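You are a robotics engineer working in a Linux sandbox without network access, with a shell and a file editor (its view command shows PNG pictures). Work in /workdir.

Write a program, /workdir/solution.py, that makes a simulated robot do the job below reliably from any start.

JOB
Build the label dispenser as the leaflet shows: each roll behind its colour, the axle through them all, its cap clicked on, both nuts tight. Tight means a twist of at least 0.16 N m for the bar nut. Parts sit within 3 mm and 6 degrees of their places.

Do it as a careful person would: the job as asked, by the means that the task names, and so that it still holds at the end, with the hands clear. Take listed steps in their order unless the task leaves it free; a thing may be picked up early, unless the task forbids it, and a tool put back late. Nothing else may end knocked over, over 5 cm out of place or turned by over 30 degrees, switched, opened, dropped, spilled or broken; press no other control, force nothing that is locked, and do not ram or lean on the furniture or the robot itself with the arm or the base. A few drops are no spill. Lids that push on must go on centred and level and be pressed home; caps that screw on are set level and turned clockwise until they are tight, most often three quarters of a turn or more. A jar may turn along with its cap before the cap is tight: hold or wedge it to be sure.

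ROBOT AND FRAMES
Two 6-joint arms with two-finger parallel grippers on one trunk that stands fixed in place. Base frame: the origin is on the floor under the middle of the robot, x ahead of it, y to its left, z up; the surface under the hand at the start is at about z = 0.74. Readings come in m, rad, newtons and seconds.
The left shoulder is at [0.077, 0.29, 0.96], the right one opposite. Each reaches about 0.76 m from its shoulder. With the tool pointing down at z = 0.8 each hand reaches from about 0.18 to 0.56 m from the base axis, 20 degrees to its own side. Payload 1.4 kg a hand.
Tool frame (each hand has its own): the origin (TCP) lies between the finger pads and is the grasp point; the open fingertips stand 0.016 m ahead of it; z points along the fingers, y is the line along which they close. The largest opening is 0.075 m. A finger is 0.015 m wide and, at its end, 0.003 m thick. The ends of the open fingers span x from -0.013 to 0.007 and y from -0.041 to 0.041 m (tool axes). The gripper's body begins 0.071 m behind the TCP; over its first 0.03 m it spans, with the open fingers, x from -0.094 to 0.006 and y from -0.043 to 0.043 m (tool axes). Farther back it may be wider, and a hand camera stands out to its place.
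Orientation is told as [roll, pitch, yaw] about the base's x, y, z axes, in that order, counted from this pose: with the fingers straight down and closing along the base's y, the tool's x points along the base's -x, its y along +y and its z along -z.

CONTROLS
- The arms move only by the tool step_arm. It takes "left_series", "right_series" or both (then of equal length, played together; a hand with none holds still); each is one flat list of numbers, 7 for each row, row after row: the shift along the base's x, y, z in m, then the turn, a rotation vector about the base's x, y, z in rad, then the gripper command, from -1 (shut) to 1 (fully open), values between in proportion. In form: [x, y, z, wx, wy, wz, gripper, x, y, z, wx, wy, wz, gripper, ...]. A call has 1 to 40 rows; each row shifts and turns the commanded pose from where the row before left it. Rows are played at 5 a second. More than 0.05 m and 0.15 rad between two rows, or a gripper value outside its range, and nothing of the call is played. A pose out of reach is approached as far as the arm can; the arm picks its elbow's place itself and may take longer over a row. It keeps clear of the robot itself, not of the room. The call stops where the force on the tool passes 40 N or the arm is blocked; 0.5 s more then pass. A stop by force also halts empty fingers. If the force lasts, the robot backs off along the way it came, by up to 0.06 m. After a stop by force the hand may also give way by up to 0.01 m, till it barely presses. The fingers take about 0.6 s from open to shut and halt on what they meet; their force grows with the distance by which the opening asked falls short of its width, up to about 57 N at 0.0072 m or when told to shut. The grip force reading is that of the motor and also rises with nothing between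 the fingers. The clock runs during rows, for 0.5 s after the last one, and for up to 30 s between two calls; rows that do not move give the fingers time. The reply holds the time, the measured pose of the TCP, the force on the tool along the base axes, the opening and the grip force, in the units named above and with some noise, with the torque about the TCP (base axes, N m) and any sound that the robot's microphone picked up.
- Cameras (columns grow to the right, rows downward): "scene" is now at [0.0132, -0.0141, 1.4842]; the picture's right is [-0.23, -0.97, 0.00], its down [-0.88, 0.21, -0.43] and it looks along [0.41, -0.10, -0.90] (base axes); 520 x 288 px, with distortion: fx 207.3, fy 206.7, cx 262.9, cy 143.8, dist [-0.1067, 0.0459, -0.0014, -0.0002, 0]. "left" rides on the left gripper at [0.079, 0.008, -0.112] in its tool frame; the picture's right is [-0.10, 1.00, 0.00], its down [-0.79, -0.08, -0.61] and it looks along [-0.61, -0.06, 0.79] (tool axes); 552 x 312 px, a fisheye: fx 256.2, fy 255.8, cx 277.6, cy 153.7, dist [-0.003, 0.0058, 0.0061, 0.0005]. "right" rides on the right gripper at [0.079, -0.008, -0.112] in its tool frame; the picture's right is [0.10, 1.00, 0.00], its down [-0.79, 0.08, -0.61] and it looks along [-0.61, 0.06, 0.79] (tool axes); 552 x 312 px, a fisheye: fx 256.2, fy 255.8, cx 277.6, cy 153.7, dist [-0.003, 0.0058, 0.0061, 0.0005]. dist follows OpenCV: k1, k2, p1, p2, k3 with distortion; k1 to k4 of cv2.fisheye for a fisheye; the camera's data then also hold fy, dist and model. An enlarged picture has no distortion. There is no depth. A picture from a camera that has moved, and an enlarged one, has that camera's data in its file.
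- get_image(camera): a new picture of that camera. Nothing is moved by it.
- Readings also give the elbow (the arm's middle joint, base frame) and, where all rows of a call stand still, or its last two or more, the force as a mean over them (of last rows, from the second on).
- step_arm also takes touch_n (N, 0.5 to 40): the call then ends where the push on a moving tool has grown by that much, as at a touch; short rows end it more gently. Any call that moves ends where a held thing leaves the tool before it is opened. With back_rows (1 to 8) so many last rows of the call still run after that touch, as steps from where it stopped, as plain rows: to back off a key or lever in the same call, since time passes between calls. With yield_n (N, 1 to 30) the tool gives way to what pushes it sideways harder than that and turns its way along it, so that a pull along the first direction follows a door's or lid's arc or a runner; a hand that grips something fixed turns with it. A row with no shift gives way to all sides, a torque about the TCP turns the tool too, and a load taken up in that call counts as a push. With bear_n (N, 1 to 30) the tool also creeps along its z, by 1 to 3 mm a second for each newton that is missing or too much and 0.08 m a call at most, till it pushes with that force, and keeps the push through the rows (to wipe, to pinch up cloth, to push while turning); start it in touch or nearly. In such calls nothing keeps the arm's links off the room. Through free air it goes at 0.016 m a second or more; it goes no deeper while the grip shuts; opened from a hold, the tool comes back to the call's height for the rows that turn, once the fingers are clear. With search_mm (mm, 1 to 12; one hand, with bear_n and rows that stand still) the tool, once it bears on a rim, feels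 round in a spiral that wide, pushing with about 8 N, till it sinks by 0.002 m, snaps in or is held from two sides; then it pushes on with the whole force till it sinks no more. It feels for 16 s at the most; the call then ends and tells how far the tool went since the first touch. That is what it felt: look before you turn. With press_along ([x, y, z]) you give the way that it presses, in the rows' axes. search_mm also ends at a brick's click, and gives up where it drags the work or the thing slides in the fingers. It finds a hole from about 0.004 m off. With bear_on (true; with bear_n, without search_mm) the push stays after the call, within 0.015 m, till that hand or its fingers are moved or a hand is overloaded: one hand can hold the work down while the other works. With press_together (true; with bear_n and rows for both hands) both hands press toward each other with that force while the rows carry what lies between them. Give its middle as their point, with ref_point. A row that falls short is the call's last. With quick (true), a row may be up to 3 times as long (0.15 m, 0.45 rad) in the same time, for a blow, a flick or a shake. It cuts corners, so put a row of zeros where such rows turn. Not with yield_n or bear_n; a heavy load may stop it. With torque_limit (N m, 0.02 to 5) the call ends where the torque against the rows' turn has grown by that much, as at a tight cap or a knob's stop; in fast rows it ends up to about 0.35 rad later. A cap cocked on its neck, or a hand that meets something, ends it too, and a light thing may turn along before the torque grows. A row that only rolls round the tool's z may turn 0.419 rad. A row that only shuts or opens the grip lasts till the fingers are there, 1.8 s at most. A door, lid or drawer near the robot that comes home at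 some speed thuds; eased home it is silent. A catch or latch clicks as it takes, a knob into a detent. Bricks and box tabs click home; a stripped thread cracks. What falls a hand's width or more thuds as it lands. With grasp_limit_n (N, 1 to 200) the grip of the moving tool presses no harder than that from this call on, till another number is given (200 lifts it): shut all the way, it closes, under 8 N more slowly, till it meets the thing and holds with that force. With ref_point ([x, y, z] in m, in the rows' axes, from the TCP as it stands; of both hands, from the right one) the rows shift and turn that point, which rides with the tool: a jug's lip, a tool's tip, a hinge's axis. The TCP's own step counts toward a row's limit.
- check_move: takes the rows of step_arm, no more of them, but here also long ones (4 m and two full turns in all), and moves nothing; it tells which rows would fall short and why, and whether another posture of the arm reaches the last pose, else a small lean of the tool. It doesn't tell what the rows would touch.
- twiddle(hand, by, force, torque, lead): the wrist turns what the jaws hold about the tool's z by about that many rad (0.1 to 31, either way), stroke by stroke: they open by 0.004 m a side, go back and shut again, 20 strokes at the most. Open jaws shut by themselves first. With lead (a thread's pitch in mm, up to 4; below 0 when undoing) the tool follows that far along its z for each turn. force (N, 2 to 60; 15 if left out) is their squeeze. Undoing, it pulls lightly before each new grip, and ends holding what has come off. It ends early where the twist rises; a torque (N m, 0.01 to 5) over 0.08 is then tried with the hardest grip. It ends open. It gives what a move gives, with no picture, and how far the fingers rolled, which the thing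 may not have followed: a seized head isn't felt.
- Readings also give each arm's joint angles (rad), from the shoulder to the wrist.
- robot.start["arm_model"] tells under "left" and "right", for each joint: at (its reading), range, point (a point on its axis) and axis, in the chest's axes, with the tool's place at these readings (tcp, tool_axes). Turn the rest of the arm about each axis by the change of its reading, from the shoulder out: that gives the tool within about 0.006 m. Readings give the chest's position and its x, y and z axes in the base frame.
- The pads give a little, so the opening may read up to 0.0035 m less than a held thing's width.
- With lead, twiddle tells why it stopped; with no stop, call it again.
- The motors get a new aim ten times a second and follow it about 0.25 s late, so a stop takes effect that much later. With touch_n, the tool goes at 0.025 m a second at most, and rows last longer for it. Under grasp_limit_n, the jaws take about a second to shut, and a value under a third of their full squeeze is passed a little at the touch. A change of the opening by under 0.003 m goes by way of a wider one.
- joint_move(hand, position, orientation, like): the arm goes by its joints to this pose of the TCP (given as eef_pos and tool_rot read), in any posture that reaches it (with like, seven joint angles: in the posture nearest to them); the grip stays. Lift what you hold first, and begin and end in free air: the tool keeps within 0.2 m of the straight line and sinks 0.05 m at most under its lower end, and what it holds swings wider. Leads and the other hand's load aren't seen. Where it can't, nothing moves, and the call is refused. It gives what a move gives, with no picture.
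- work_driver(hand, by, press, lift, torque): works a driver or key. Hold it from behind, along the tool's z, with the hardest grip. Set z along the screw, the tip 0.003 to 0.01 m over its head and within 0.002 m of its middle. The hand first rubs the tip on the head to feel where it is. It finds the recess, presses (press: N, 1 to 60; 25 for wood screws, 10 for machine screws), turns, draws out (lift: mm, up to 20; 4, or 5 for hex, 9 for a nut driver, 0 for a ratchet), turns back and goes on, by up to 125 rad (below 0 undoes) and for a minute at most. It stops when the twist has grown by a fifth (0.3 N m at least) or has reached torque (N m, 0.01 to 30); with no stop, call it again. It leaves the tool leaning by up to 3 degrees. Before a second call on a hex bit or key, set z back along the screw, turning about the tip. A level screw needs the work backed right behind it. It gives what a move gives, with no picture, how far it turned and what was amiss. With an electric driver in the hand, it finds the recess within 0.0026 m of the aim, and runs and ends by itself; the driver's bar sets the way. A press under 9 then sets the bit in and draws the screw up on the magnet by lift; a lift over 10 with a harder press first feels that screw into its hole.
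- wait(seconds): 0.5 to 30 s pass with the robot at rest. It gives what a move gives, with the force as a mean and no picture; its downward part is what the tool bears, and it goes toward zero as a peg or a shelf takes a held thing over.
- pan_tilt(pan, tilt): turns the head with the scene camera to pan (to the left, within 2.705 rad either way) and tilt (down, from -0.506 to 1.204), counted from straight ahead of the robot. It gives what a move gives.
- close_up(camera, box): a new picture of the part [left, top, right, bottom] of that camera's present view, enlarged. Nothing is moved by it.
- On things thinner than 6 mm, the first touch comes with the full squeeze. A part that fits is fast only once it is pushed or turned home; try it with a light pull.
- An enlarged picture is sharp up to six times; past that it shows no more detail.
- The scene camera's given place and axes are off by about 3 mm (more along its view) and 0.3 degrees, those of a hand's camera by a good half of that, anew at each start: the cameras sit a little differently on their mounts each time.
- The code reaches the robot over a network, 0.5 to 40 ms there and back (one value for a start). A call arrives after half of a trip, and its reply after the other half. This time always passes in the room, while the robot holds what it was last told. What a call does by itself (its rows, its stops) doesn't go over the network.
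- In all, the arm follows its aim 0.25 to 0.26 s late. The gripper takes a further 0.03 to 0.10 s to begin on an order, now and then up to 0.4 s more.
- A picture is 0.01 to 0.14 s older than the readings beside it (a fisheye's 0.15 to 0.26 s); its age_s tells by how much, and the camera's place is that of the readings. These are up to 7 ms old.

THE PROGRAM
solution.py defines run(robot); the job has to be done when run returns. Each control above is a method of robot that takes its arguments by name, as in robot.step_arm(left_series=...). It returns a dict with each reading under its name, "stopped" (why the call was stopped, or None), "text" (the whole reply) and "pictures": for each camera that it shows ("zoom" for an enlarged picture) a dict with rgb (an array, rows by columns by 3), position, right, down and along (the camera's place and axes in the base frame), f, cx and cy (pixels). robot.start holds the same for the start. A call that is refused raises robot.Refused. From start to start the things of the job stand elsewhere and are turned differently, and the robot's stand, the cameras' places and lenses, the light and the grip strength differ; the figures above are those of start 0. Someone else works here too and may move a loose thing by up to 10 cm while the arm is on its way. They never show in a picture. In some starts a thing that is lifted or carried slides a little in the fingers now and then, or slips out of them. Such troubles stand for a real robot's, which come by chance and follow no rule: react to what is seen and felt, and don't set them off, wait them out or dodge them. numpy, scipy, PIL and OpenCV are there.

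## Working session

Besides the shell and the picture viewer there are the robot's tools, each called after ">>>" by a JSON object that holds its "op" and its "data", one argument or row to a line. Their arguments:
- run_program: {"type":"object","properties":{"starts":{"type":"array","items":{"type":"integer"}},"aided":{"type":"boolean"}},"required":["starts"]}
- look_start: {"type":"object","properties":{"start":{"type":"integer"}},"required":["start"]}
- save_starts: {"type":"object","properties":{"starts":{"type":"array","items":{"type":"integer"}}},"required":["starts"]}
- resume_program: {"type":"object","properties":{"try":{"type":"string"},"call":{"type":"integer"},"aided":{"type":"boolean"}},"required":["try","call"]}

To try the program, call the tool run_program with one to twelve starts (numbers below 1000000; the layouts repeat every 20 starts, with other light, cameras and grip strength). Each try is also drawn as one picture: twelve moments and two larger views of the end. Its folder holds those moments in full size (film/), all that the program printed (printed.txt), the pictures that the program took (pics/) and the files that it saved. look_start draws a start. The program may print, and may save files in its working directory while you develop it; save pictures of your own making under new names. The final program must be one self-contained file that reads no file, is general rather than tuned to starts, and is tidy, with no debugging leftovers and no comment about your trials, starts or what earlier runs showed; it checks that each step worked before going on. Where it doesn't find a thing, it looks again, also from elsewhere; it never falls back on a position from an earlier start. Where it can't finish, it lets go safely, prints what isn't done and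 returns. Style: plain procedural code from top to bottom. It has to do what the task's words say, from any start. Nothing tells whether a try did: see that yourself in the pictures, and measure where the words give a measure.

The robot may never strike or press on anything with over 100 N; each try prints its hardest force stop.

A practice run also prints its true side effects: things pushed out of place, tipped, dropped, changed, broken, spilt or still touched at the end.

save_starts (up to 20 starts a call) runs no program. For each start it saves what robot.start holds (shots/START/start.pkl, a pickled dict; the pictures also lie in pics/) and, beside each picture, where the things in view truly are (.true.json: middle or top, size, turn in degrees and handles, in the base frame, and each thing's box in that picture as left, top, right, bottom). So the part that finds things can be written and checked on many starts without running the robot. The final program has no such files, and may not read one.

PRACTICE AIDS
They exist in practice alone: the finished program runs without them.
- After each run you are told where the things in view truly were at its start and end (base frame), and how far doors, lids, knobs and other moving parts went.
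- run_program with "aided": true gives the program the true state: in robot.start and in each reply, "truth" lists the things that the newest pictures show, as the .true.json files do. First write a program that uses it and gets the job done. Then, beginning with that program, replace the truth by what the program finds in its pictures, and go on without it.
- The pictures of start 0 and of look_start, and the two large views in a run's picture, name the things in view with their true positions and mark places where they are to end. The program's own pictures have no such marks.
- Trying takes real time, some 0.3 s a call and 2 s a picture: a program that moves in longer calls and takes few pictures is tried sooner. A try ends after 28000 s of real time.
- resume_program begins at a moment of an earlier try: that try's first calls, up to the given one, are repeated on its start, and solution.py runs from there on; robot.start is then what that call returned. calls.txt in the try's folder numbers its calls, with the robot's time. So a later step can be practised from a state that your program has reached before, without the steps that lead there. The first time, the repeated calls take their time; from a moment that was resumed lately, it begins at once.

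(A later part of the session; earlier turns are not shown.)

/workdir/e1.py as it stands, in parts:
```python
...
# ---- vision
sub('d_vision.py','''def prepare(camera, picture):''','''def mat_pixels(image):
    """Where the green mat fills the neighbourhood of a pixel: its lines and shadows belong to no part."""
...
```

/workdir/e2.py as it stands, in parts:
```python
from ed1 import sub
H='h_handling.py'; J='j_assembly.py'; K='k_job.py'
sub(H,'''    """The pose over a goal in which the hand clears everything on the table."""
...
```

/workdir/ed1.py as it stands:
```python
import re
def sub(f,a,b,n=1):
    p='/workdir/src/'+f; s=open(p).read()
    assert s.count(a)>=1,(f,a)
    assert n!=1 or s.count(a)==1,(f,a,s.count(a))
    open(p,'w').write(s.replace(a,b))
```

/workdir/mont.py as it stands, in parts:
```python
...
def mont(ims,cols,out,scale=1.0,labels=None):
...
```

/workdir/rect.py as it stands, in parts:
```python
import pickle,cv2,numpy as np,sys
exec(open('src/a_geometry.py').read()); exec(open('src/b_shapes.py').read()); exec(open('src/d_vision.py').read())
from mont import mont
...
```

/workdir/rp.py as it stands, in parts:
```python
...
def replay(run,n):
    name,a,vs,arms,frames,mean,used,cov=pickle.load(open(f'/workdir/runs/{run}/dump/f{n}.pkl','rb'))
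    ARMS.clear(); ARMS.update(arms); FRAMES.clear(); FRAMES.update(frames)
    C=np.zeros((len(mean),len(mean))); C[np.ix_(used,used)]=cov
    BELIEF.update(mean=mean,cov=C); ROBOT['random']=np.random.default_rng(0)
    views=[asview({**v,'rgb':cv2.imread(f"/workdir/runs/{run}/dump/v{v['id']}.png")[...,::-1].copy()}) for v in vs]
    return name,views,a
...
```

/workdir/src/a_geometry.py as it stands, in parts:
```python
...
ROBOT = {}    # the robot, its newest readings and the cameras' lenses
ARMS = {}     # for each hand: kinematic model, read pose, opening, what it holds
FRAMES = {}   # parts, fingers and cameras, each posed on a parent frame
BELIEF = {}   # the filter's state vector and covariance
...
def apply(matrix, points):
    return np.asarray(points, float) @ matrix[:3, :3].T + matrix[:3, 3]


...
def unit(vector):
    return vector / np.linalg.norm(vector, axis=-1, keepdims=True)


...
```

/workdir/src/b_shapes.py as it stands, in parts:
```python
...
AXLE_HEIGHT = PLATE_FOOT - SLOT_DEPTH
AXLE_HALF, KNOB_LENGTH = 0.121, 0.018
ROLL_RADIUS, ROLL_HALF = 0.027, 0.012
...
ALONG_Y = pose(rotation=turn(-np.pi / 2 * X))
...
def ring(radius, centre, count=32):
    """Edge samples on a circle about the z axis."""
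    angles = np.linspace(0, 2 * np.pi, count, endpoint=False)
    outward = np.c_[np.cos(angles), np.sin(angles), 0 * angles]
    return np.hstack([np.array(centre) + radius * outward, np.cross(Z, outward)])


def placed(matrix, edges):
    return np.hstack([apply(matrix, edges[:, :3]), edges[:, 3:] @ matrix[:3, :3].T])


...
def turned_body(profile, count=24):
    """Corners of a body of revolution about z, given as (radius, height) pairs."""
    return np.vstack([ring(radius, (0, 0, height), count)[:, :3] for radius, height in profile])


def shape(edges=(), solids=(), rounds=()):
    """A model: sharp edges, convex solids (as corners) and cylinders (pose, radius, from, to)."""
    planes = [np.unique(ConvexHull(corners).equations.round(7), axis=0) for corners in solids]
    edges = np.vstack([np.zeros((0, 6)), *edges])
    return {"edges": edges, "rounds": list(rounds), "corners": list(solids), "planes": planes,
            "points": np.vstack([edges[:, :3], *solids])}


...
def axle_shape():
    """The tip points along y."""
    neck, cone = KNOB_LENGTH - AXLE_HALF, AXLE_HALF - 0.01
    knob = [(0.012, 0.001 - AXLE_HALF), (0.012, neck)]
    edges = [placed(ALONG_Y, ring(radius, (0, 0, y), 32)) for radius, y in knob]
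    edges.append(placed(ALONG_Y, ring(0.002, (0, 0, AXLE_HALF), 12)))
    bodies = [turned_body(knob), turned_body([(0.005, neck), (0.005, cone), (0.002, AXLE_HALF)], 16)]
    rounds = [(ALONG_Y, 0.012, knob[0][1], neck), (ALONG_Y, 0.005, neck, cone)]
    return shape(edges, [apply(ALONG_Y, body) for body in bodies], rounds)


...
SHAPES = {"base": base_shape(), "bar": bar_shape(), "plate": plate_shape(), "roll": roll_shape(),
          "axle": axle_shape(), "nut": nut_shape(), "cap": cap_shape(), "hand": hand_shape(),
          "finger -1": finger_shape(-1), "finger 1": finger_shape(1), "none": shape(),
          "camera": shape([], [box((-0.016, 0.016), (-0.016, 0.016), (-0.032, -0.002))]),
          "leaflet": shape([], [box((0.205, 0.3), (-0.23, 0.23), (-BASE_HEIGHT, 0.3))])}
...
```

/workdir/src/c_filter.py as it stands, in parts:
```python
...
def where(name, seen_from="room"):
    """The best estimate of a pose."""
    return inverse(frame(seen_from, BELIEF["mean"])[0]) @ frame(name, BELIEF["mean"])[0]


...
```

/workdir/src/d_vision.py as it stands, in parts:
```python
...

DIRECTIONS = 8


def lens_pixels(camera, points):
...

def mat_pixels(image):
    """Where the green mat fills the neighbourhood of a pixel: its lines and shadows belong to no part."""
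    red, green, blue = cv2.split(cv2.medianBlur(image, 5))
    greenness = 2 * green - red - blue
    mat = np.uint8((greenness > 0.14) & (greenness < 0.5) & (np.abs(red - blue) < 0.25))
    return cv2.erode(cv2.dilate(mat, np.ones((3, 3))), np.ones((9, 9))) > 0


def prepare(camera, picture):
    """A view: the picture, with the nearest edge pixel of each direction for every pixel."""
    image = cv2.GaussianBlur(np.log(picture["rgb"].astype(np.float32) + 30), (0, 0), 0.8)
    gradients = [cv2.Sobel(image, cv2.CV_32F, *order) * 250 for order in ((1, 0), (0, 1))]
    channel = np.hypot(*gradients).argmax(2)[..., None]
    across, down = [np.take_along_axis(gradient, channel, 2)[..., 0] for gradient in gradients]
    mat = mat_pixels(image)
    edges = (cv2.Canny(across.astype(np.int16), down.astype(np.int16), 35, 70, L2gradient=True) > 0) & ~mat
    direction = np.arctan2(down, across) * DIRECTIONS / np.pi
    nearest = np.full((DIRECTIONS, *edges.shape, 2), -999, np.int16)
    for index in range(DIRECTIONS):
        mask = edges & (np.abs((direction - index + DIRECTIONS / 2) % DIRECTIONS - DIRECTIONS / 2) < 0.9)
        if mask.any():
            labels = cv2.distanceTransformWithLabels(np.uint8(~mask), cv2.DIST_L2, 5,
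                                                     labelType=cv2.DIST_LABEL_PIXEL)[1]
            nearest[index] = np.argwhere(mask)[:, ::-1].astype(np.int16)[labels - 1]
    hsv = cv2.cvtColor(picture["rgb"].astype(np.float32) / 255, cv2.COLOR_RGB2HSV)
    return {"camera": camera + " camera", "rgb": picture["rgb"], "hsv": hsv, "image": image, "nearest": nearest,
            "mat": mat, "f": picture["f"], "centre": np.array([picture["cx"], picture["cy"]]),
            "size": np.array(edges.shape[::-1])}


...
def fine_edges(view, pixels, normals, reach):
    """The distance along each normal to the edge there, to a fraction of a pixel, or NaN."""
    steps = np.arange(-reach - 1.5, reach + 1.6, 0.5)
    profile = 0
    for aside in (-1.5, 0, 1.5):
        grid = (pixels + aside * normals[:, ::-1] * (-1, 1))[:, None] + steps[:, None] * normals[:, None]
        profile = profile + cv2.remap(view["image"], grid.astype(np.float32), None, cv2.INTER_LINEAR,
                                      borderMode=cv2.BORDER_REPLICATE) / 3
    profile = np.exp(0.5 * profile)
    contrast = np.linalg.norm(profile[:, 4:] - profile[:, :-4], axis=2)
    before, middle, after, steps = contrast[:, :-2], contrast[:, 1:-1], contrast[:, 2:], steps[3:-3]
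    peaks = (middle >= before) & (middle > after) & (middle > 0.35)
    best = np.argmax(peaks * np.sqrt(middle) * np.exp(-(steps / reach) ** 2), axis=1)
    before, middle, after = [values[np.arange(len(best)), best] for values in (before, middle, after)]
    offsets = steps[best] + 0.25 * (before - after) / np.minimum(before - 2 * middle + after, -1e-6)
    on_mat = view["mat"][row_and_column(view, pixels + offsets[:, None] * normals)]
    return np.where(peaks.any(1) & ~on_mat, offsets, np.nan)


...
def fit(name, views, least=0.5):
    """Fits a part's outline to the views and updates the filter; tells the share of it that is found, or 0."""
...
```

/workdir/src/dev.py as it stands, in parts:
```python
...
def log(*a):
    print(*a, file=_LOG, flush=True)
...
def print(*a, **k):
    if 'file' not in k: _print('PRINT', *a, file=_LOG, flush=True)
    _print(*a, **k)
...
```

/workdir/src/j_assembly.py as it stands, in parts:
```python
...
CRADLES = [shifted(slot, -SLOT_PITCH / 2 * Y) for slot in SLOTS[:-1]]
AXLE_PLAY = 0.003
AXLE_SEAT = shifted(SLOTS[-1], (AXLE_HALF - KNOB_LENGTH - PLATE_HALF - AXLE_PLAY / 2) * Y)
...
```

View /workdir/tmp/m.png

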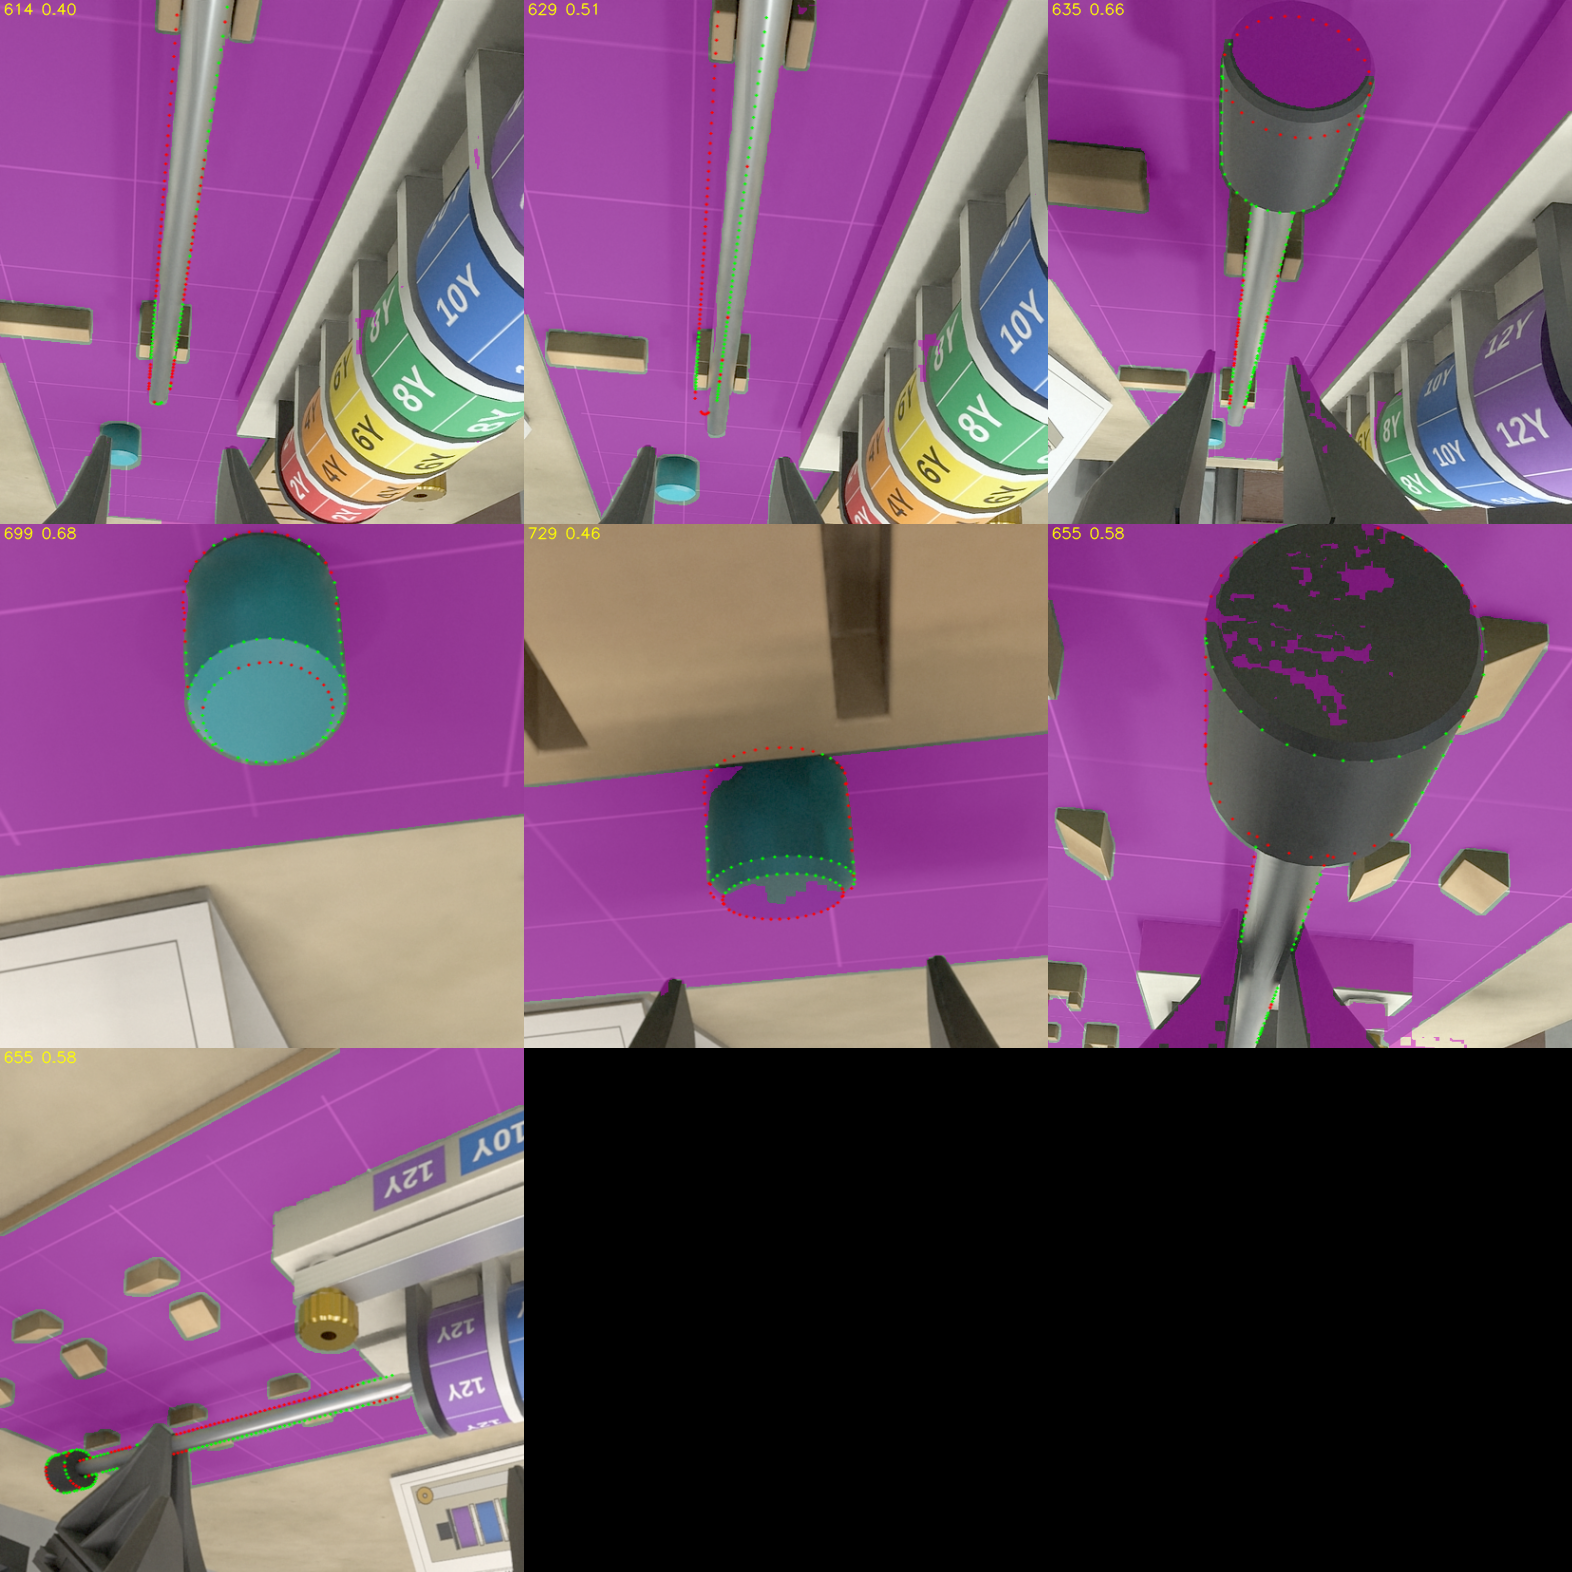

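```bash
cd /workdir && cat > t30.py <<'EOF'
exec(open('rp.py').read())
ims=[]
for run,n in [('023_start35',614),('023_start35',635),('023_start35',729),('023_start35',655)]:
    name,views,a=replay(run,n)
    for v in views:
        r,g,b=cv2.split(cv2.medianBlur(v['image'],5))
        G=2*g-r-b
        ims.append(cv2.applyColorMap(np.uint8(np.clip(G/0.7,0,1)*255),cv2.COLORMAP_TURBO))
name,views,a=replay('023_start35',614); v=views[0]
r,g,b=cv2.split(v['image']); print((2*g-r-b)[150,165:235:2].round(2)); print(v['rgb'][150,165:235:2,1])
mont(ims,3,'tmp/m.png',0.8,['']*len(ims))
EOF
OMP_NUM_THREADS=1 python t30.py; grep -h -A12 '"axle"' shots/3/pics/*scene*.true.json | head -30
```

```text
[0.33 0.32 0.32 0.33 0.32 0.3  0.3  0.28 0.21 0.15 0.12 0.1  0.08 0.07 0.08 0.07 0.07 0.08 0.07 0.07 0.07 0.06 0.07 0.08 0.11 0.14 0.17 0.25 0.31 0.33 0.34 0.36 0.36 0.34 0.35]
[ 73  75  72  68  66  65  61  67  92 109 127 135 132 121 109 100 100 106 119 137 140 130 122 114 110 105  95  87  92  88  91  88  87  85  89]
{"time_s": 0.0, "things": [{"name": "end plate", "centre": [0.307, 0.332, 0.787], "size": [0.005, 0.056, 0.072], "yaw": -90.0, "tilt": 0, "foot_top_z": [0.751, 0.823], "box": [160, 150, 170, 169]}, {"name": "divider", "centre": [0.307, 0.406, 0.787], "size": [0.005, 0.056, 0.072], "yaw": -90.0, "tilt": 0, "foot_top_z": [0.751, 0.823], "box": [138, 150, 149, 169]}, {"name": "divider", "centre": [0.307, 0.184, 0.787], "size": [0.005, 0.056, 0.072], "yaw": -90.0, "tilt": 0, "foot_top_z": [0.751, 0.823], "box": [204, 149, 210, 169]}, {"name": "divider", "centre": [0.307, 0.295, 0.787], "size": [0.005, 0.056, 0.072], "yaw": -90.0, "tilt": 0, "foot_top_z": [0.751, 0.823], "box": [171, 150, 180, 169]}, {"name": "divider", "centre": [0.307, 0.369, 0.787], "size": [0.005, 0.056, 0.072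], "yaw": -90.0, "tilt": 0, "foot_top_z": [0.751, 0.823], "box": [148, 150, 160, 169]}, {"name": "divider", "centre": [0.307, 0.258, 0.787], "size": [0.005, 0.056, 0.072], "yaw": -90.0, "tilt": 0, "foot_top_z": [0.751, 0.823], "box": [181, 150, 190, 169]}, {"name": "end plate", "centre": [0.307, 0.221, 0.787], "size": [0.005, 0.056, 0.072], "yaw": -90.0, "tilt": 0, "foot_top_z": [0.751, 0.823], "box": [192, 150, 200, 169]}, {"name": "red label roll", "centre": [0.282, -0.375, 0.779], "size": [0.054, 0.054, 0.024], "yaw": -51.0, "tilt": 90, "foot_top_z": [0.752, 0.806], "box": [363, 156, 377, 172]}, {"name": "orange label roll", "centre": [0.397, -0.215, 0.779], "size": [0.054, 0.054, 0.024], "yaw": -51.0, "tilt": 90, "foot_top_z": [0.752, 0.806], "box": [316, 127, 326, 143]}, {"name": "yellow label roll", "centre": [0.282, -0.295, 0.779], "size": [0.054, 0.054, 0.024], "yaw": -51.0, "tilt": 90, "foot_top_z": [0.752, 0.806], "box": [342, 157, 354, 173]}, {"name": "green label roll", "centre": [0.282, -0.215, 0.779], "size": [0.054, 0.054, 0.024], "yaw": -51.0, "tilt": 90, "foot_top_z": [0.752, 0.806], "box": [319, 157, 331, 173]}, {"name": "blue label roll", "centre": [0.397, -0.375, 0.779], "size": [0.054, 0.054, 0.024], "yaw": -51.0, "tilt": 90, "foot_top_z": [0.752, 0.806], "box": [357, 128, 370, 142]}, {"name": "purple label roll", "centre": [0.397, -0.295, 0.779], "size": [0.054, 0.054, 0.024], "yaw": -51.0, "tilt": 90, "foot_top_z": [0.752, 0.806], "box": [337, 127, 349, 143]}, {"name": "axle", "centre": [0.417, -0.004, 0.768], "size": [0.024, 0.024, 0.242], "yaw": -19.0, "tilt": 90, "foot_top_z": [0.756, 0.78], "box": [229, 129, 296, 135]}, {"name": "guide bar", "centre": [0.469, 0.0, 0.765], "size": [0.28, 0.016, 0.012], "yaw": -90.0, "tilt": 0, "foot_top_z": [0.759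, 0.771], "box": [224, 118, 298, 124]}, {"name": "axle cap", "centre": [0.432, 0.16, 0.759], "size": [0.024, 0.024, 0.02], "yaw": 33.0, "tilt": 0, "foot_top_z": [0.749, 0.769], "box": [215, 126, 222, 134]}]}
```

View /workdir/tmp/m.png

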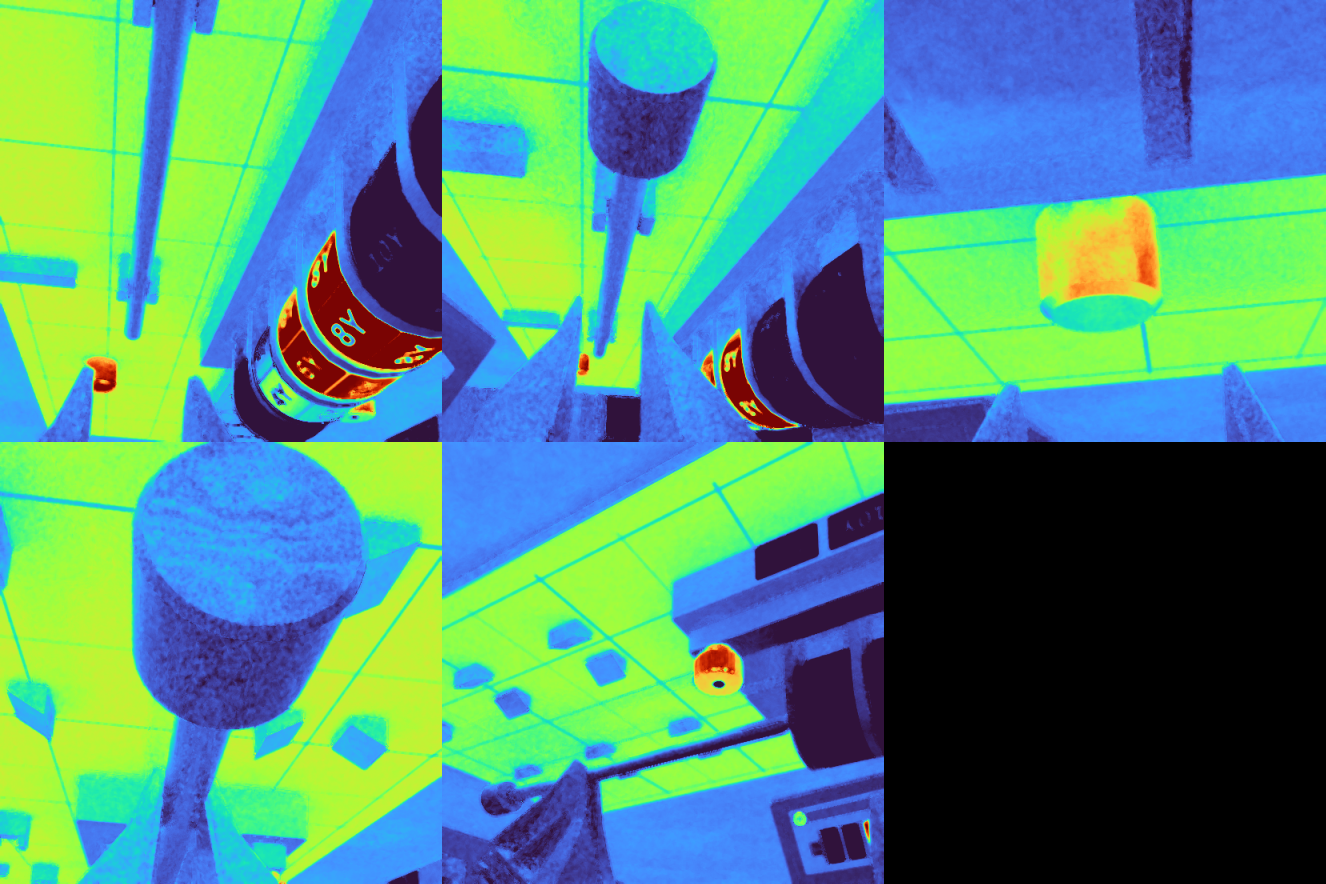

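```bash
cd /workdir && grep -n "axle \[" runs/023_start{20,26,28,35}/log.txt | grep "'r'\|'l'" | awk '{print $1,$2,$4,$5,$6,$7,$8,$9}' | sed 's/runs.023_start//; s/.log.txt:[0-9]*://' | tr '\n' ';' | cut -c1-6000
```

```text
20 fit665 ['r'] ok 0.726 168 2.15 moved;20 fit666 ['r'] ok 0.738 168 1.82 moved;20 fit667 ['r'] ok 0.769 169 1.48 moved;20 fit668 ['r'] ok 0.807 171 1.15 moved;20 fit669 ['r'] ok 0.808 146 0.418 moved;20 fit673 ['r', 'l'] ok 0.865 252 0.827;20 fit676 ['r', 'l'] ok 0.665 272 0.429;20 fit677 ['r', 'l'] ok 0.672 271 0.424;20 fit678 ['r', 'l'] ok 0.685 270 0.391;20 fit681 ['r', 'l'] ok 0.626 262 0.781;20 fit682 ['r', 'l'] ok 0.626 262 0.74;20 fit683 ['r', 'l'] ok 0.626 262 0.737;20 fit685 ['r', 's'] ok 0.67 179 0.796;20 fit686 ['r', 's'] ok 0.659 179 0.664;20 fit687 ['r', 's'] ok 0.67 179 0.659;20 fit689 ['r', 's'] ok 0.642 159 1.05;20 fit690 ['r', 's'] ok 0.648 159 0.998;20 fit691 ['r', 's'] ok 0.648 159 0.998;20 fit693 ['r', 's'] ok 0.686 140 0.608;20 fit694 ['r', 's'] ok 0.693 140 0.444;20 fit695 ['r', 's'] ok 0.693 140 0.437;20 fit697 ['r', 's'] ok 0.707 147 0.576;20 fit698 ['r', 's'] ok 0.714 147 0.384;20 fit699 ['r', 's'] ok 0.714 147 0.366;20 fit701 ['r', 's'] ok 0.676 145 0.787;20 fit702 ['r', 's'] ok 0.678 146 0.703;20 fit703 ['r', 's'] ok 0.678 146 0.692;26 fit667 ['r'] ok 0.832 161 1.45 moved;26 fit668 ['r'] ok 0.819 144 1.24 moved;26 fit669 ['r'] ok 0.729 144 1.05 moved;26 fit670 ['r'] ok 0.727 143 0.752 moved;26 fit671 ['r'] ok 0.718 142 0.344 moved;26 fit675 ['r', 'l'] ok 0.859 206 0.783;26 fit678 ['r', 'l'] ok 0.701 204 0.643;26 fit679 ['r', 'l'] ok 0.701 204 0.865;26 fit680 ['r', 'l'] ok 0.706 204 0.836;26 fit683 ['r', 'l'] ok 0.557 192 0.758;26 fit684 ['r', 'l'] ok 0.574 195 1.01;26 fit685 ['r', 'l'] ok 0.574 195 0.745;26 fit688 ['r', 'l']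 ok 0.619 194 0.71;26 fit689 ['r', 'l'] ok 0.667 195 0.763;26 fit690 ['r', 'l'] ok 0.655 197 0.642;26 fit693 ['r', 'l'] ok 0.641 192 0.463;26 fit694 ['r', 'l'] ok 0.645 197 0.711;26 fit695 ['r', 'l'] ok 0.65 197 0.555;26 fit697 ['r', 's'] ok 0.789 142 1.1;26 fit699 ['r', 's'] ok 0.832 119 2.56;26 fit701 ['r', 's'] ok 0.939 82 1.04;26 fit703 ['r', 's'] ok 0.794 34 0.846;26 fit704 ['r'] ok 0.736 110 1.92 moved;26 fit705 ['r'] ok 0.75 112 2.03 moved;26 fit706 ['r'] ok 0.759 112 1.3 moved;26 fit707 ['r'] ok 0.802 101 1.69 moved;26 fit708 ['r'] ok 0.661 59 1.79 moved;26 fit709 ['r'] ok 0.8 60 1.91 moved;26 fit710 ['r'] ok 0.8 60 1.03 moved;26 fit712 ['r', 's'] ok 0.788 137 1.81;26 fit714 ['r', 's'] ok 0.871 116 1.44;26 fit716 ['r', 's'] ok 0.828 87 1.53;26 fit718 ['r', 's'] ok 0.581 31 0.987;26 fit719 ['r', 's'] ok 0.576 33 0.755;26 fit720 ['r', 's'] ok 0.548 31 0.411;28 fit748 ['r'] ok 0.679 162 0.826 moved;28 fit749 ['r'] ok 0.685 162 0.626 moved;28 fit750 ['r'] ok 0.704 162 0.462 moved;28 fit751 ['r'] ok 0.68 153 0.635 moved;28 fit752 ['r'] ok 0.686 153 0.503 moved;28 fit753 ['r'] ok 0.68 153 0.361 moved;28 fit754 ['r'] ok 0.631 141 0.892 moved;28 fit755 ['r'] ok 0.631 141 0.646 moved;28 fit756 ['r'] ok 0.589 141 0.514 moved;28 fit759 ['r'] ok 0.712 163 0.503 moved;28 fit760 ['r'] ok 0.724 163 0.456 moved;28 fit761 ['r'] ok 0.718 163 0.402 moved;28 fit762 ['r'] ok 0.701 157 0.6 moved;28 fit763 ['r'] ok 0.713 157 0.473 moved;28 fit764 ['r'] ok 0.713 157 0.313 moved;28 fit765 ['r'] ok 0.681 144 1.25 moved;28 fit766 ['r'] ok 0.671 143 0.731 moved;28 fit767 ['r'] ok 0.686 140 0.397 moved;28 fit768 ['r'] ok 0.645 141 0.592 moved;28 fit769 ['r'] ok 0.66 141 0.336 moved;28 fit770 ['r'] ok 0.688 141 0.286 moved;28 fit773 ['r'] ok 0.728 162 0.499 moved;28 fit774 ['r'] ok 0.722 162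 0.387 moved;28 fit775 ['r'] ok 0.716 162 0.205 moved;28 fit776 ['r'] ok 0.642 151 1.12 moved;28 fit777 ['r'] ok 0.662 151 0.791 moved;28 fit778 ['r'] ok 0.633 150 0.395 moved;28 fit779 ['r'] ok 0.662 139 1.1 moved;28 fit780 ['r'] ok 0.674 138 0.729 moved;28 fit781 ['r'] ok 0.681 138 0.407 moved;28 fit784 ['r'] ok 0.656 160 0.456 moved;28 fit785 ['r'] ok 0.675 160 0.311 moved;28 fit786 ['r'] ok 0.694 160 0.205 moved;28 fit787 ['r'] ok 0.729 155 0.576 moved;28 fit788 ['r'] ok 0.734 154 0.407 moved;28 fit789 ['r'] ok 0.734 154 0.279 moved;28 fit790 ['r'] ok 0.674 138 1.05 moved;28 fit791 ['r'] ok 0.674 138 0.747 moved;28 fit792 ['r'] ok 0.674 138 0.547 moved;28 fit795 ['r'] ok 0.712 163 0.537 moved;28 fit796 ['r'] ok 0.724 163 0.504 moved;28 fit797 ['r'] ok 0.738 164 0.473 moved;28 fit798 ['r'] ok 0.686 140 1.13 moved;28 fit799 ['r'] ok 0.7 140 0.71 moved;28 fit800 ['r'] ok 0.691 139 0.319 moved;28 fit801 ['r'] ok 0.667 147 0.603 moved;28 fit802 ['r'] ok 0.655 148 0.437 moved;28 fit803 ['r'] ok 0.633 147 0.3 moved;28 fit807 ['r', 'l'] ok 0.857 210 1.02;28 fit810 ['r', 'l'] ok 0.512 205 1.26;28 fit811 ['r', 'l'] ok 0.552 212 1.84;28 fit812 ['r', 'l'] ok 0.557 210 1.4;28 fit815 ['r', 'l'] ok 0.593 194 1.48;28 fit816 ['r', 'l'] ok 0.594 197 1.13;28 fit817 ['r', 'l'] ok 0.582 196 1.04;28 fit820 ['r', 'l'] ok 0.538 197 1.24;28 fit821 ['r', 'l'] ok 0.543 197 1.07;28 fit822 ['r', 'l'] ok 0.548 197 0.799;28 fit824 ['r', 's'] ok 0.786 140 1.55;28 fit826 ['r', 's'] ok 0.817 115 1.56;28 fit828 ['r', 's'] ok 0.892 74 0.683;28 fit830 ['r', 's'] ok 0.71 31 0.663;28 fit831 ['r', 's'] ok 0.774 31 0.6;28 fit832 ['r', 's'] ok 0.742 31 0.414;35 fit614 ['r'] FAIL 0.4 120 1.22 moved;35 fit615 ['r'] FAIL 0.392 120 0.824 moved;35 fit616 ['r'] FAIL 0.388 121 0.67 moved;35 fit629 ['r'] ok 0.512 123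 1.9 moved;35 fit630 ['r'] ok 0.512 121 1.05 moved;35 fit631 ['r'] ok 0.512 121 0.468 moved;35 fit632 ['r'] ok 0.583 151 3.88 moved;35 fit633 ['r'] ok 0.58 150 2.94 moved;35 fit634 ['r'] ok 0.592 152 1.68 moved;35 fit635 ['r'] ok 0.656 154 3.43 moved;35 fit636 ['r'] ok 0.634 153 2.37 moved;35 fit637 ['r'] ok 0.66 156 1.57 moved;35 fit638 ['r'] ok 0.609 115 1.29 moved;35 fit639 ['r'] ok 0.65 117 1.03 moved;35 fit640 ['r'] ok 0.661 124 0.791 moved;35 fit641 ['r'] ok 0.637 113 1.46 moved;35 fit642 ['r'] ok 0.673 113 1.37 moved;35 fit643 ['r'] ok 0.689 119 1.32 moved;35 fit647 ['r', 'l'] ok 0.808 266 1.07;35 fit650 ['r', 'l'] ok 0.687 284 1.15;35 fit651 ['r', 'l'] ok 0.682 283 1.04;35 fit652 ['r', 'l'] ok 0.682 283 1.04;35 fit655 ['r', 'l'] ok 0.579 278 0.502;35 fit656 ['r', 'l'] ok 0.579 278 0.485;35 fit657 ['r'
```

```bash
cd /workdir && cp -r src src_bak4 && python - <<'EOF'
from ed1 import sub
sub('d_vision.py','''def mat_pixels(image):
    """Where the green mat fills the neighbourhood of a pixel: its lines and shadows belong to no part."""
    red, green, blue = cv2.split(cv2.medianBlur(image, 5))
    greenness = 2 * green - red - blue
    mat = np.uint8((greenness > 0.14) & (greenness < 0.5) & (np.abs(red - blue) < 0.25))
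    return cv2.erode(cv2.dilate(mat, np.ones((3, 3))), np.ones((9, 9))) > 0
''','''def greenness(image):
    return 2 * image[..., 1] - image[..., 0] - image[..., 2]


def mat_pixels(image):
    """Where the green mat fills the neighbourhood of a pixel: its lines and shadows belong to no part."""
    image = cv2.medianBlur(image, 5)
    green = greenness(image)
    mat = (green > 0.14) & (green < 0.5) & (np.abs(image[..., 0] - image[..., 2]) < 0.25)
    mat &= green > MAT_SHARE * np.median(green[mat] if mat.any() else 0)
    return cv2.erode(cv2.dilate(np.uint8(mat), np.ones((MAT_CLOSE,) * 2)), np.ones((MAT_CLOSE + 6,) * 2)) > 0
''')
sub('d_vision.py','''    gradients = [cv2.Sobel(image, cv2.CV_32F, *order) * 250 for order in ((1, 0), (0, 1))]
''','''    green = cv2.GaussianBlur(greenness(image), (0, 0), CHROMA_BLUR)
    gradients = [cv2.Sobel(np.dstack([image, CANNY_GAIN * green]), cv2.CV_32F, *order) * 250 for order in ((1, 0), (0, 1))]
''')
sub('d_vision.py','''"image": image, "nearest": nearest,
            "mat": mat,''','''"nearest": nearest,
            "image": np.dstack([np.exp(0.5 * image), FINE_GAIN * green]), "mat": mat,''')
sub('d_vision.py','''    profile = np.exp(0.5 * profile)
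''','')
sub('d_vision.py','DIRECTIONS = 8\n','DIRECTIONS = 8\nMAT_SHARE, MAT_CLOSE, CHROMA_BLUR, CANNY_GAIN, FINE_GAIN = 0.72, 5, 1.2, 1.2, 8\n')
EOF
cat > t31.py <<'EOF'
exec(open('rp.py').read())
def axle_model(r=0.005,R=0.012,L=0.018,c=0.001,cone=0.01,tip=0.002,c2=0.0):
    neck=L-AXLE_HALF; cn=AXLE_HALF-cone
    knob=[(R,c-AXLE_HALF),(R,neck-c2)]
    edges=[placed(ALONG_Y,ring(a,(0,0,y),32)) for a,y in knob]
    edges.append(placed(ALONG_Y,ring(tip,(0,0,AXLE_HALF),12)))
    bodies=[turned_body(knob),turned_body([(r,neck),(r,cn),(tip,AXLE_HALF)],16)]
    rounds=[(ALONG_Y,R,knob[0][1],knob[1][1]),(ALONG_Y,r,neck,cn)]
    return shape(edges,[apply(ALONG_Y,b) for b in bodies],rounds)
cases=[('023_start20',n) for n in (668,669,673,676,681)]+[('023_start26',n) for n in (668,675,683,707,708)]+[('023_start28',n) for n in (751,807,810,820)]+[('023_start35',n) for n in (635,641,647,650,655)]
S=[]
for run,n in cases:
    name,views,a=replay(run,n)
    st=np.ix_(FRAMES[name]['states'],FRAMES[name]['states']); BELIEF['cov'][st]+=np.diag([0.002]*3+[0.02]*3)**2
    S.append((views,dict(ARMS),dict(FRAMES),dict(BELIEF)))
def score(**k):
    SHAPES['axle']=axle_model(**k); out=[]
    for views,A,F,B in S:
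        ARMS.update(A); FRAMES.clear(); FRAMES.update(F); BELIEF.update(B); ROBOT['random']=np.random.default_rng(0)
        out.append(fit('axle',views,0.0))
    return np.array(out)
for k in eval(sys.argv[1]):
    s=score(**k); print(k,s.mean().round(3),s,flush=True)
EOF
OMP_NUM_THREADS=1 python t31.py "[{},dict(r=0.0047),dict(r=0.0044),dict(L=0.02),dict(L=0.022),dict(L=0.02,r=0.0047),dict(L=0.021,r=0.0047),dict(L=0.019,r=0.0047)]"
```

```text
{} 0.81 [0.84 0.84 0.87 0.8  0.77 0.81 0.88 0.69 0.87 0.87 0.75 0.87 0.69 0.73 0.82 0.82 0.86 0.84 0.75]
{'r': 0.0047} 0.71 [0.83 0.84 0.76 0.78 0.77 0.8  0.63 0.68 0.69 0.87 0.66 0.79 0.5  0.6  0.62 0.71 0.76 0.63 0.58]
{'r': 0.0044} 0.695 [0.62 0.52 0.71 0.65 0.72 0.67 0.73 0.7  0.7  0.87 0.66 0.78 0.72 0.71 0.58 0.71 0.67 0.75 0.74]
{'L': 0.02} 0.854 [0.87 0.81 0.92 0.83 0.81 0.9  0.91 0.72 0.94 0.85 0.85 0.89 0.74 0.7  0.92 0.91 0.91 0.91 0.83]
{'L': 0.022} 0.799 [0.91 0.82 0.88 0.76 0.75 0.84 0.86 0.68 0.86 0.76 0.77 0.88 0.69 0.71 0.84 0.81 0.82 0.82 0.73]
{'L': 0.02, 'r': 0.0047} 0.736 [0.84 0.83 0.82 0.81 0.79 0.88 0.69 0.7  0.7  0.85 0.76 0.67 0.6  0.47 0.7  0.69 0.81 0.69 0.66]
{'L': 0.021, 'r': 0.0047} 0.723 [0.84 0.84 0.8  0.79 0.76 0.77 0.69 0.71 0.77 0.85 0.75 0.72 0.58 0.5  0.61 0.81 0.72 0.63 0.6 ]
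{'L': 0.019, 'r': 0.0047} 0.748 [0.84 0.83 0.8  0.8  0.79 0.84 0.69 0.71 0.76 0.88 0.69 0.83 0.6  0.6  0.6  0.85 0.8  0.66 0.63]
```

```bash
cd /workdir && (OMP_NUM_THREADS=1 python t31.py "[dict(L=0.02,r=0.0049),dict(L=0.02,r=0.0051),dict(L=0.02,c=0.0015),dict(L=0.02,c=0.002),dict(L=0.02,c=0.0005),dict(L=0.0205),dict(L=0.0195)]" & OMP_NUM_THREADS=1 python t31.py "[dict(L=0.02,R=0.0119),dict(L=0.02,R=0.0121),dict(L=0.02,tip=0.003),dict(L=0.02,cone=0.006),dict(L=0.02,cone=0.013),dict(L=0.021,c=0.002),dict(L=0.0205,c=0.0015)]" > tmp/o2.txt; wait; cat tmp/o2.txt)
```

```text
{'L': 0.02, 'r': 0.0049} 0.854 [0.83 0.86 0.94 0.81 0.8  0.9  0.91 0.72 0.94 0.85 0.85 0.89 0.75 0.72 0.91 0.91 0.9  0.89 0.84]
{'L': 0.02, 'r': 0.0051} 0.845 [0.89 0.83 0.92 0.83 0.79 0.85 0.9  0.71 0.94 0.85 0.82 0.87 0.7  0.7  0.92 0.91 0.93 0.89 0.83]
{'L': 0.02, 'c': 0.0015} 0.847 [0.89 0.81 0.92 0.82 0.81 0.88 0.91 0.71 0.94 0.89 0.83 0.89 0.74 0.73 0.85 0.91 0.9  0.86 0.8 ]
{'L': 0.02, 'c': 0.002} 0.835 [0.89 0.81 0.92 0.83 0.81 0.85 0.91 0.71 0.9  0.88 0.77 0.89 0.74 0.74 0.81 0.83 0.9  0.85 0.81]
{'L': 0.02, 'c': 0.0005} 0.851 [0.91 0.86 0.92 0.82 0.82 0.91 0.91 0.71 0.95 0.85 0.84 0.89 0.73 0.72 0.92 0.89 0.89 0.86 0.78]
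{'L': 0.0205} 0.851 [0.9  0.85 0.93 0.81 0.82 0.9  0.9  0.74 0.96 0.87 0.84 0.87 0.72 0.71 0.92 0.89 0.89 0.84 0.8 ]
{'L': 0.0195} 0.849 [0.88 0.82 0.93 0.83 0.81 0.88 0.91 0.72 0.94 0.88 0.83 0.89 0.71 0.74 0.85 0.91 0.91 0.89 0.8 ]
{'L': 0.02, 'R': 0.0119} 0.856 [0.91 0.84 0.93 0.84 0.81 0.89 0.91 0.73 0.94 0.85 0.82 0.89 0.74 0.72 0.92 0.9  0.91 0.9  0.84]
{'L': 0.02, 'R': 0.0121} 0.857 [0.87 0.84 0.93 0.83 0.82 0.9  0.91 0.71 0.94 0.85 0.84 0.89 0.74 0.7  0.92 0.91 0.94 0.89 0.82]
{'L': 0.02, 'tip': 0.003} 0.847 [0.82 0.81 0.9  0.81 0.81 0.9  0.91 0.73 0.94 0.85 0.85 0.88 0.71 0.7  0.9  0.91 0.93 0.89 0.83]
{'L': 0.02, 'cone': 0.006} 0.863 [0.9  0.85 0.93 0.83 0.81 0.9  0.91 0.72 0.94 0.85 0.84 0.87 0.76 0.76 0.92 0.91 0.93 0.91 0.84]
{'L': 0.02, 'cone': 0.013} 0.853 [0.86 0.8  0.91 0.83 0.82 0.9  0.91 0.71 0.95 0.85 0.85 0.9  0.74 0.7  0.91 0.91 0.92 0.91 0.83]
{'L': 0.021, 'c': 0.002} 0.855 [0.9  0.82 0.92 0.8  0.81 0.9  0.9  0.72 0.94 0.85 0.83 0.88 0.71 0.74 0.92 0.91 0.94 0.89 0.86]
{'L': 0.0205, 'c': 0.0015} 0.854 [0.9  0.82 0.93 0.81 0.82 0.88 0.91 0.73 0.95 0.85 0.83 0.88 0.72 0.72 0.92 0.91 0.93 0.88 0.85]
```

```bash
cd /workdir && python - <<'EOF'
from ed1 import sub
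sub('b_shapes.py','AXLE_HALF, KNOB_LENGTH = 0.121, 0.018','AXLE_HALF, KNOB_LENGTH = 0.121, 0.020')
sub('b_shapes.py','AXLE_HALF - 0.01\n','AXLE_HALF - 0.007\n')
sub('j_assembly.py','AXLE_PLAY = 0.003','AXLE_PLAY = 0.001')
EOF
cat > t32.py <<'EOF'
# benchmark of vision variants on dumps:  t32.py "variants"
exec(open('rp.py').read())
import re,collections
G=collections.defaultdict(list)
for run in ('023_start20','023_start26','023_start28','023_start35'):
    for l in open(f'runs/{run}/log.txt'):
        m=re.match(r"\s+fit(\d+) (.*?) (\[.*?\]) (ok|FAIL) ?([\d.]*) ?(\d*)",l)
        if m and m[5] and os.path.exists(f'runs/{run}/dump/f{m[1]}.pkl'):
            k=[w for w in m[2].split() if w in('base','bar','axle','plate','roll','cap','nut','finger','divider')][0].replace('divider','plate')
            G[k].append((float(m[5]),run,int(m[1])))
rng=np.random.default_rng(1); cases={}
for k,v in G.items():
    v=sorted(v); v=[c for c in v if c[0]>0.3]; idx=sorted(set(list(range(0,min(10,len(v)),2))+list(rng.integers(0,len(v),9))))
    cases[k]=[v[i] for i in idx]
for var in sys.argv[1:]:
    exec(var); print('==',var)
    for k,cs in sorted(cases.items()):
        tr_,fa=[],[]
        for old,run,n in cs:
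            name,views,a=replay(run,n); B=dict(BELIEF)
            tr_.append(fit(name,views,0.0))
            if k not in('finger','base'):
                r=np.random.default_rng(n)
                for _ in range(2):
                    BELIEF.update(mean=B['mean'].copy(),cov=B['cov'].copy()); s=FRAMES[name]['states']
                    d=unit(r.normal(size=3)*(1,1,0.2))*r.uniform(0.008,0.03)
                    t=where(name); BELIEF['mean'][s[:3]]+=t[:3,:3].T@d
                    BELIEF['cov'][s,s]+=np.array([0.002]*3+[0.02]*3)**2
                    sh=fit(name,views,0.0)
                    e=(where(name)[:3,3]-t[:3,3]); 
                    if k in('axle','bar'): e=e-(e@t[:3,1])*t[:3,1]
                    if np.linalg.norm(e)>0.005: fa.append(sh)
        tr_=np.array(tr_); fa=np.sort(fa+[0]*3)
        print(f'{k:7s} old {np.mean([c[0] for c in cs]):.2f} new {tr_.mean():.2f} low',np.sort(tr_)[:4],' false mean %.2f'%fa[3:].mean() if len(fa)>3 else '',fa[-3:],flush=True)
EOF
(OMP_NUM_THREADS=1 python t32.py "MAT_SHARE, MAT_CLOSE, CHROMA_BLUR, CANNY_GAIN, FINE_GAIN = 0, 3, 1.2, 0, 0" "MAT_SHARE, MAT_CLOSE, CHROMA_BLUR, CANNY_GAIN, FINE_GAIN = 0.72, 5, 1.2, 1.2, 5" > tmp/o1.txt & OMP_NUM_THREADS=1 python t32.py "pass" "MAT_SHARE, MAT_CLOSE, CHROMA_BLUR, CANNY_GAIN, FINE_GAIN = 0.72, 3, 0.8, 1.0, 6" > tmp/o2.txt; wait; cat tmp/o1.txt tmp/o2.txt)
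```

```text
== MAT_SHARE, MAT_CLOSE, CHROMA_BLUR, CANNY_GAIN, FINE_GAIN = 0, 3, 1.2, 0, 0
axle    old 0.62 new 0.64 low [0.37 0.39 0.51 0.53]  false mean 0.39 [0.62 0.62 0.69]
bar     old 0.83 new 0.83 low [0.56 0.71 0.73 0.76]  false mean 0.49 [0.6  0.63 0.64]
base    old 0.87 new 0.88 low [0.56 0.71 0.75 0.78]  [0 0 0]
cap     old 0.59 new 0.60 low [0.45 0.45 0.46 0.46]  false mean 0.21 [0.41 0.42 0.44]
finger  old 0.81 new 0.81 low [0.77 0.79 0.8  0.8 ]  [0 0 0]
nut     old 0.70 new 0.69 low [0.49 0.52 0.54 0.54]  false mean 0.19 [0.33 0.34 0.35]
plate   old 0.69 new 0.70 low [0.59 0.6  0.63 0.64]  false mean 0.35 [0.55 0.56 0.57]
roll    old 0.73 new 0.74 low [0.42 0.47 0.48 0.49]  false mean 0.33 [0.55 0.96 0.96]
== MAT_SHARE, MAT_CLOSE, CHROMA_BLUR, CANNY_GAIN, FINE_GAIN = 0.72, 5, 1.2, 1.2, 5
axle    old 0.62 new 0.78 low [0.57 0.64 0.65 0.67]  false mean 0.39 [0.57 0.63 0.69]
bar     old 0.83 new 0.84 low [0.57 0.71 0.73 0.75]  false mean 0.49 [0.61 0.63 0.65]
base    old 0.87 new 0.87 low [0.46 0.72 0.76 0.78]  [0 0 0]
cap     old 0.59 new 0.67 low [0.54 0.55 0.56 0.57]  false mean 0.22 [0.39 0.44 0.49]
finger  old 0.81 new 0.82 low [0.78 0.8  0.8  0.82]  [0 0 0]
nut     old 0.70 new 0.72 low [0.52 0.59 0.62 0.65]  false mean 0.21 [0.32 0.38 0.44]
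plate   old 0.69 new 0.73 low [0.59 0.6  0.64 0.65]  false mean 0.37 [0.56 0.61 0.7 ]
roll    old 0.73 new 0.80 low [0.45 0.63 0.65 0.66]  false mean 0.34 [0.54 0.97 0.97]
== pass
axle    old 0.62 new 0.79 low [0.6  0.67 0.7  0.72]  false mean 0.41 [0.62 0.68 0.77]
bar     old 0.83 new 0.85 low [0.59 0.71 0.73 0.76]  false mean 0.49 [0.61 0.63 0.64]
base    old 0.87 new 0.87 low [0.45 0.7  0.75 0.78]  [0 0 0]
cap     old 0.59 new 0.66 low [0.53 0.54 0.57 0.57]  false mean 0.22 [0.43 0.47 0.48]
finger  old 0.81 new 0.83 low [0.76 0.8  0.82 0.82]  [0 0 0]
nut     old 0.70 new 0.72 low [0.52 0.6  0.64 0.66]  false mean 0.22 [0.36 0.41 0.42]
plate   old 0.69 new 0.73 low [0.59 0.6  0.64 0.67]  false mean 0.37 [0.56 0.63 0.71]
roll    old 0.73 new 0.80 low [0.44 0.64 0.65 0.66]  false mean 0.34 [0.53 0.97 0.97]
== MAT_SHARE, MAT_CLOSE, CHROMA_BLUR, CANNY_GAIN, FINE_GAIN = 0.72, 3, 0.8, 1.0, 6
axle    old 0.62 new 0.78 low [0.55 0.66 0.68 0.7 ]  false mean 0.42 [0.62 0.63 0.7 ]
bar     old 0.83 new 0.84 low [0.59 0.71 0.73 0.75]  false mean 0.50 [0.61 0.63 0.64]
base    old 0.87 new 0.87 low [0.45 0.72 0.76 0.78]  [0 0 0]
cap     old 0.59 new 0.69 low [0.57 0.58 0.59 0.6 ]  false mean 0.23 [0.33 0.46 0.49]
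finger  old 0.81 new 0.83 low [0.77 0.8  0.82 0.82]  [0 0 0]
nut     old 0.70 new 0.72 low [0.54 0.58 0.63 0.65]  false mean 0.22 [0.34 0.36 0.42]
plate   old 0.69 new 0.73 low [0.59 0.6  0.64 0.67]  false mean 0.37 [0.56 0.57 0.67]
roll    old 0.73 new 0.79 low [0.46 0.6  0.65 0.68]  false mean 0.34 [0.56 0.97 0.97]
```

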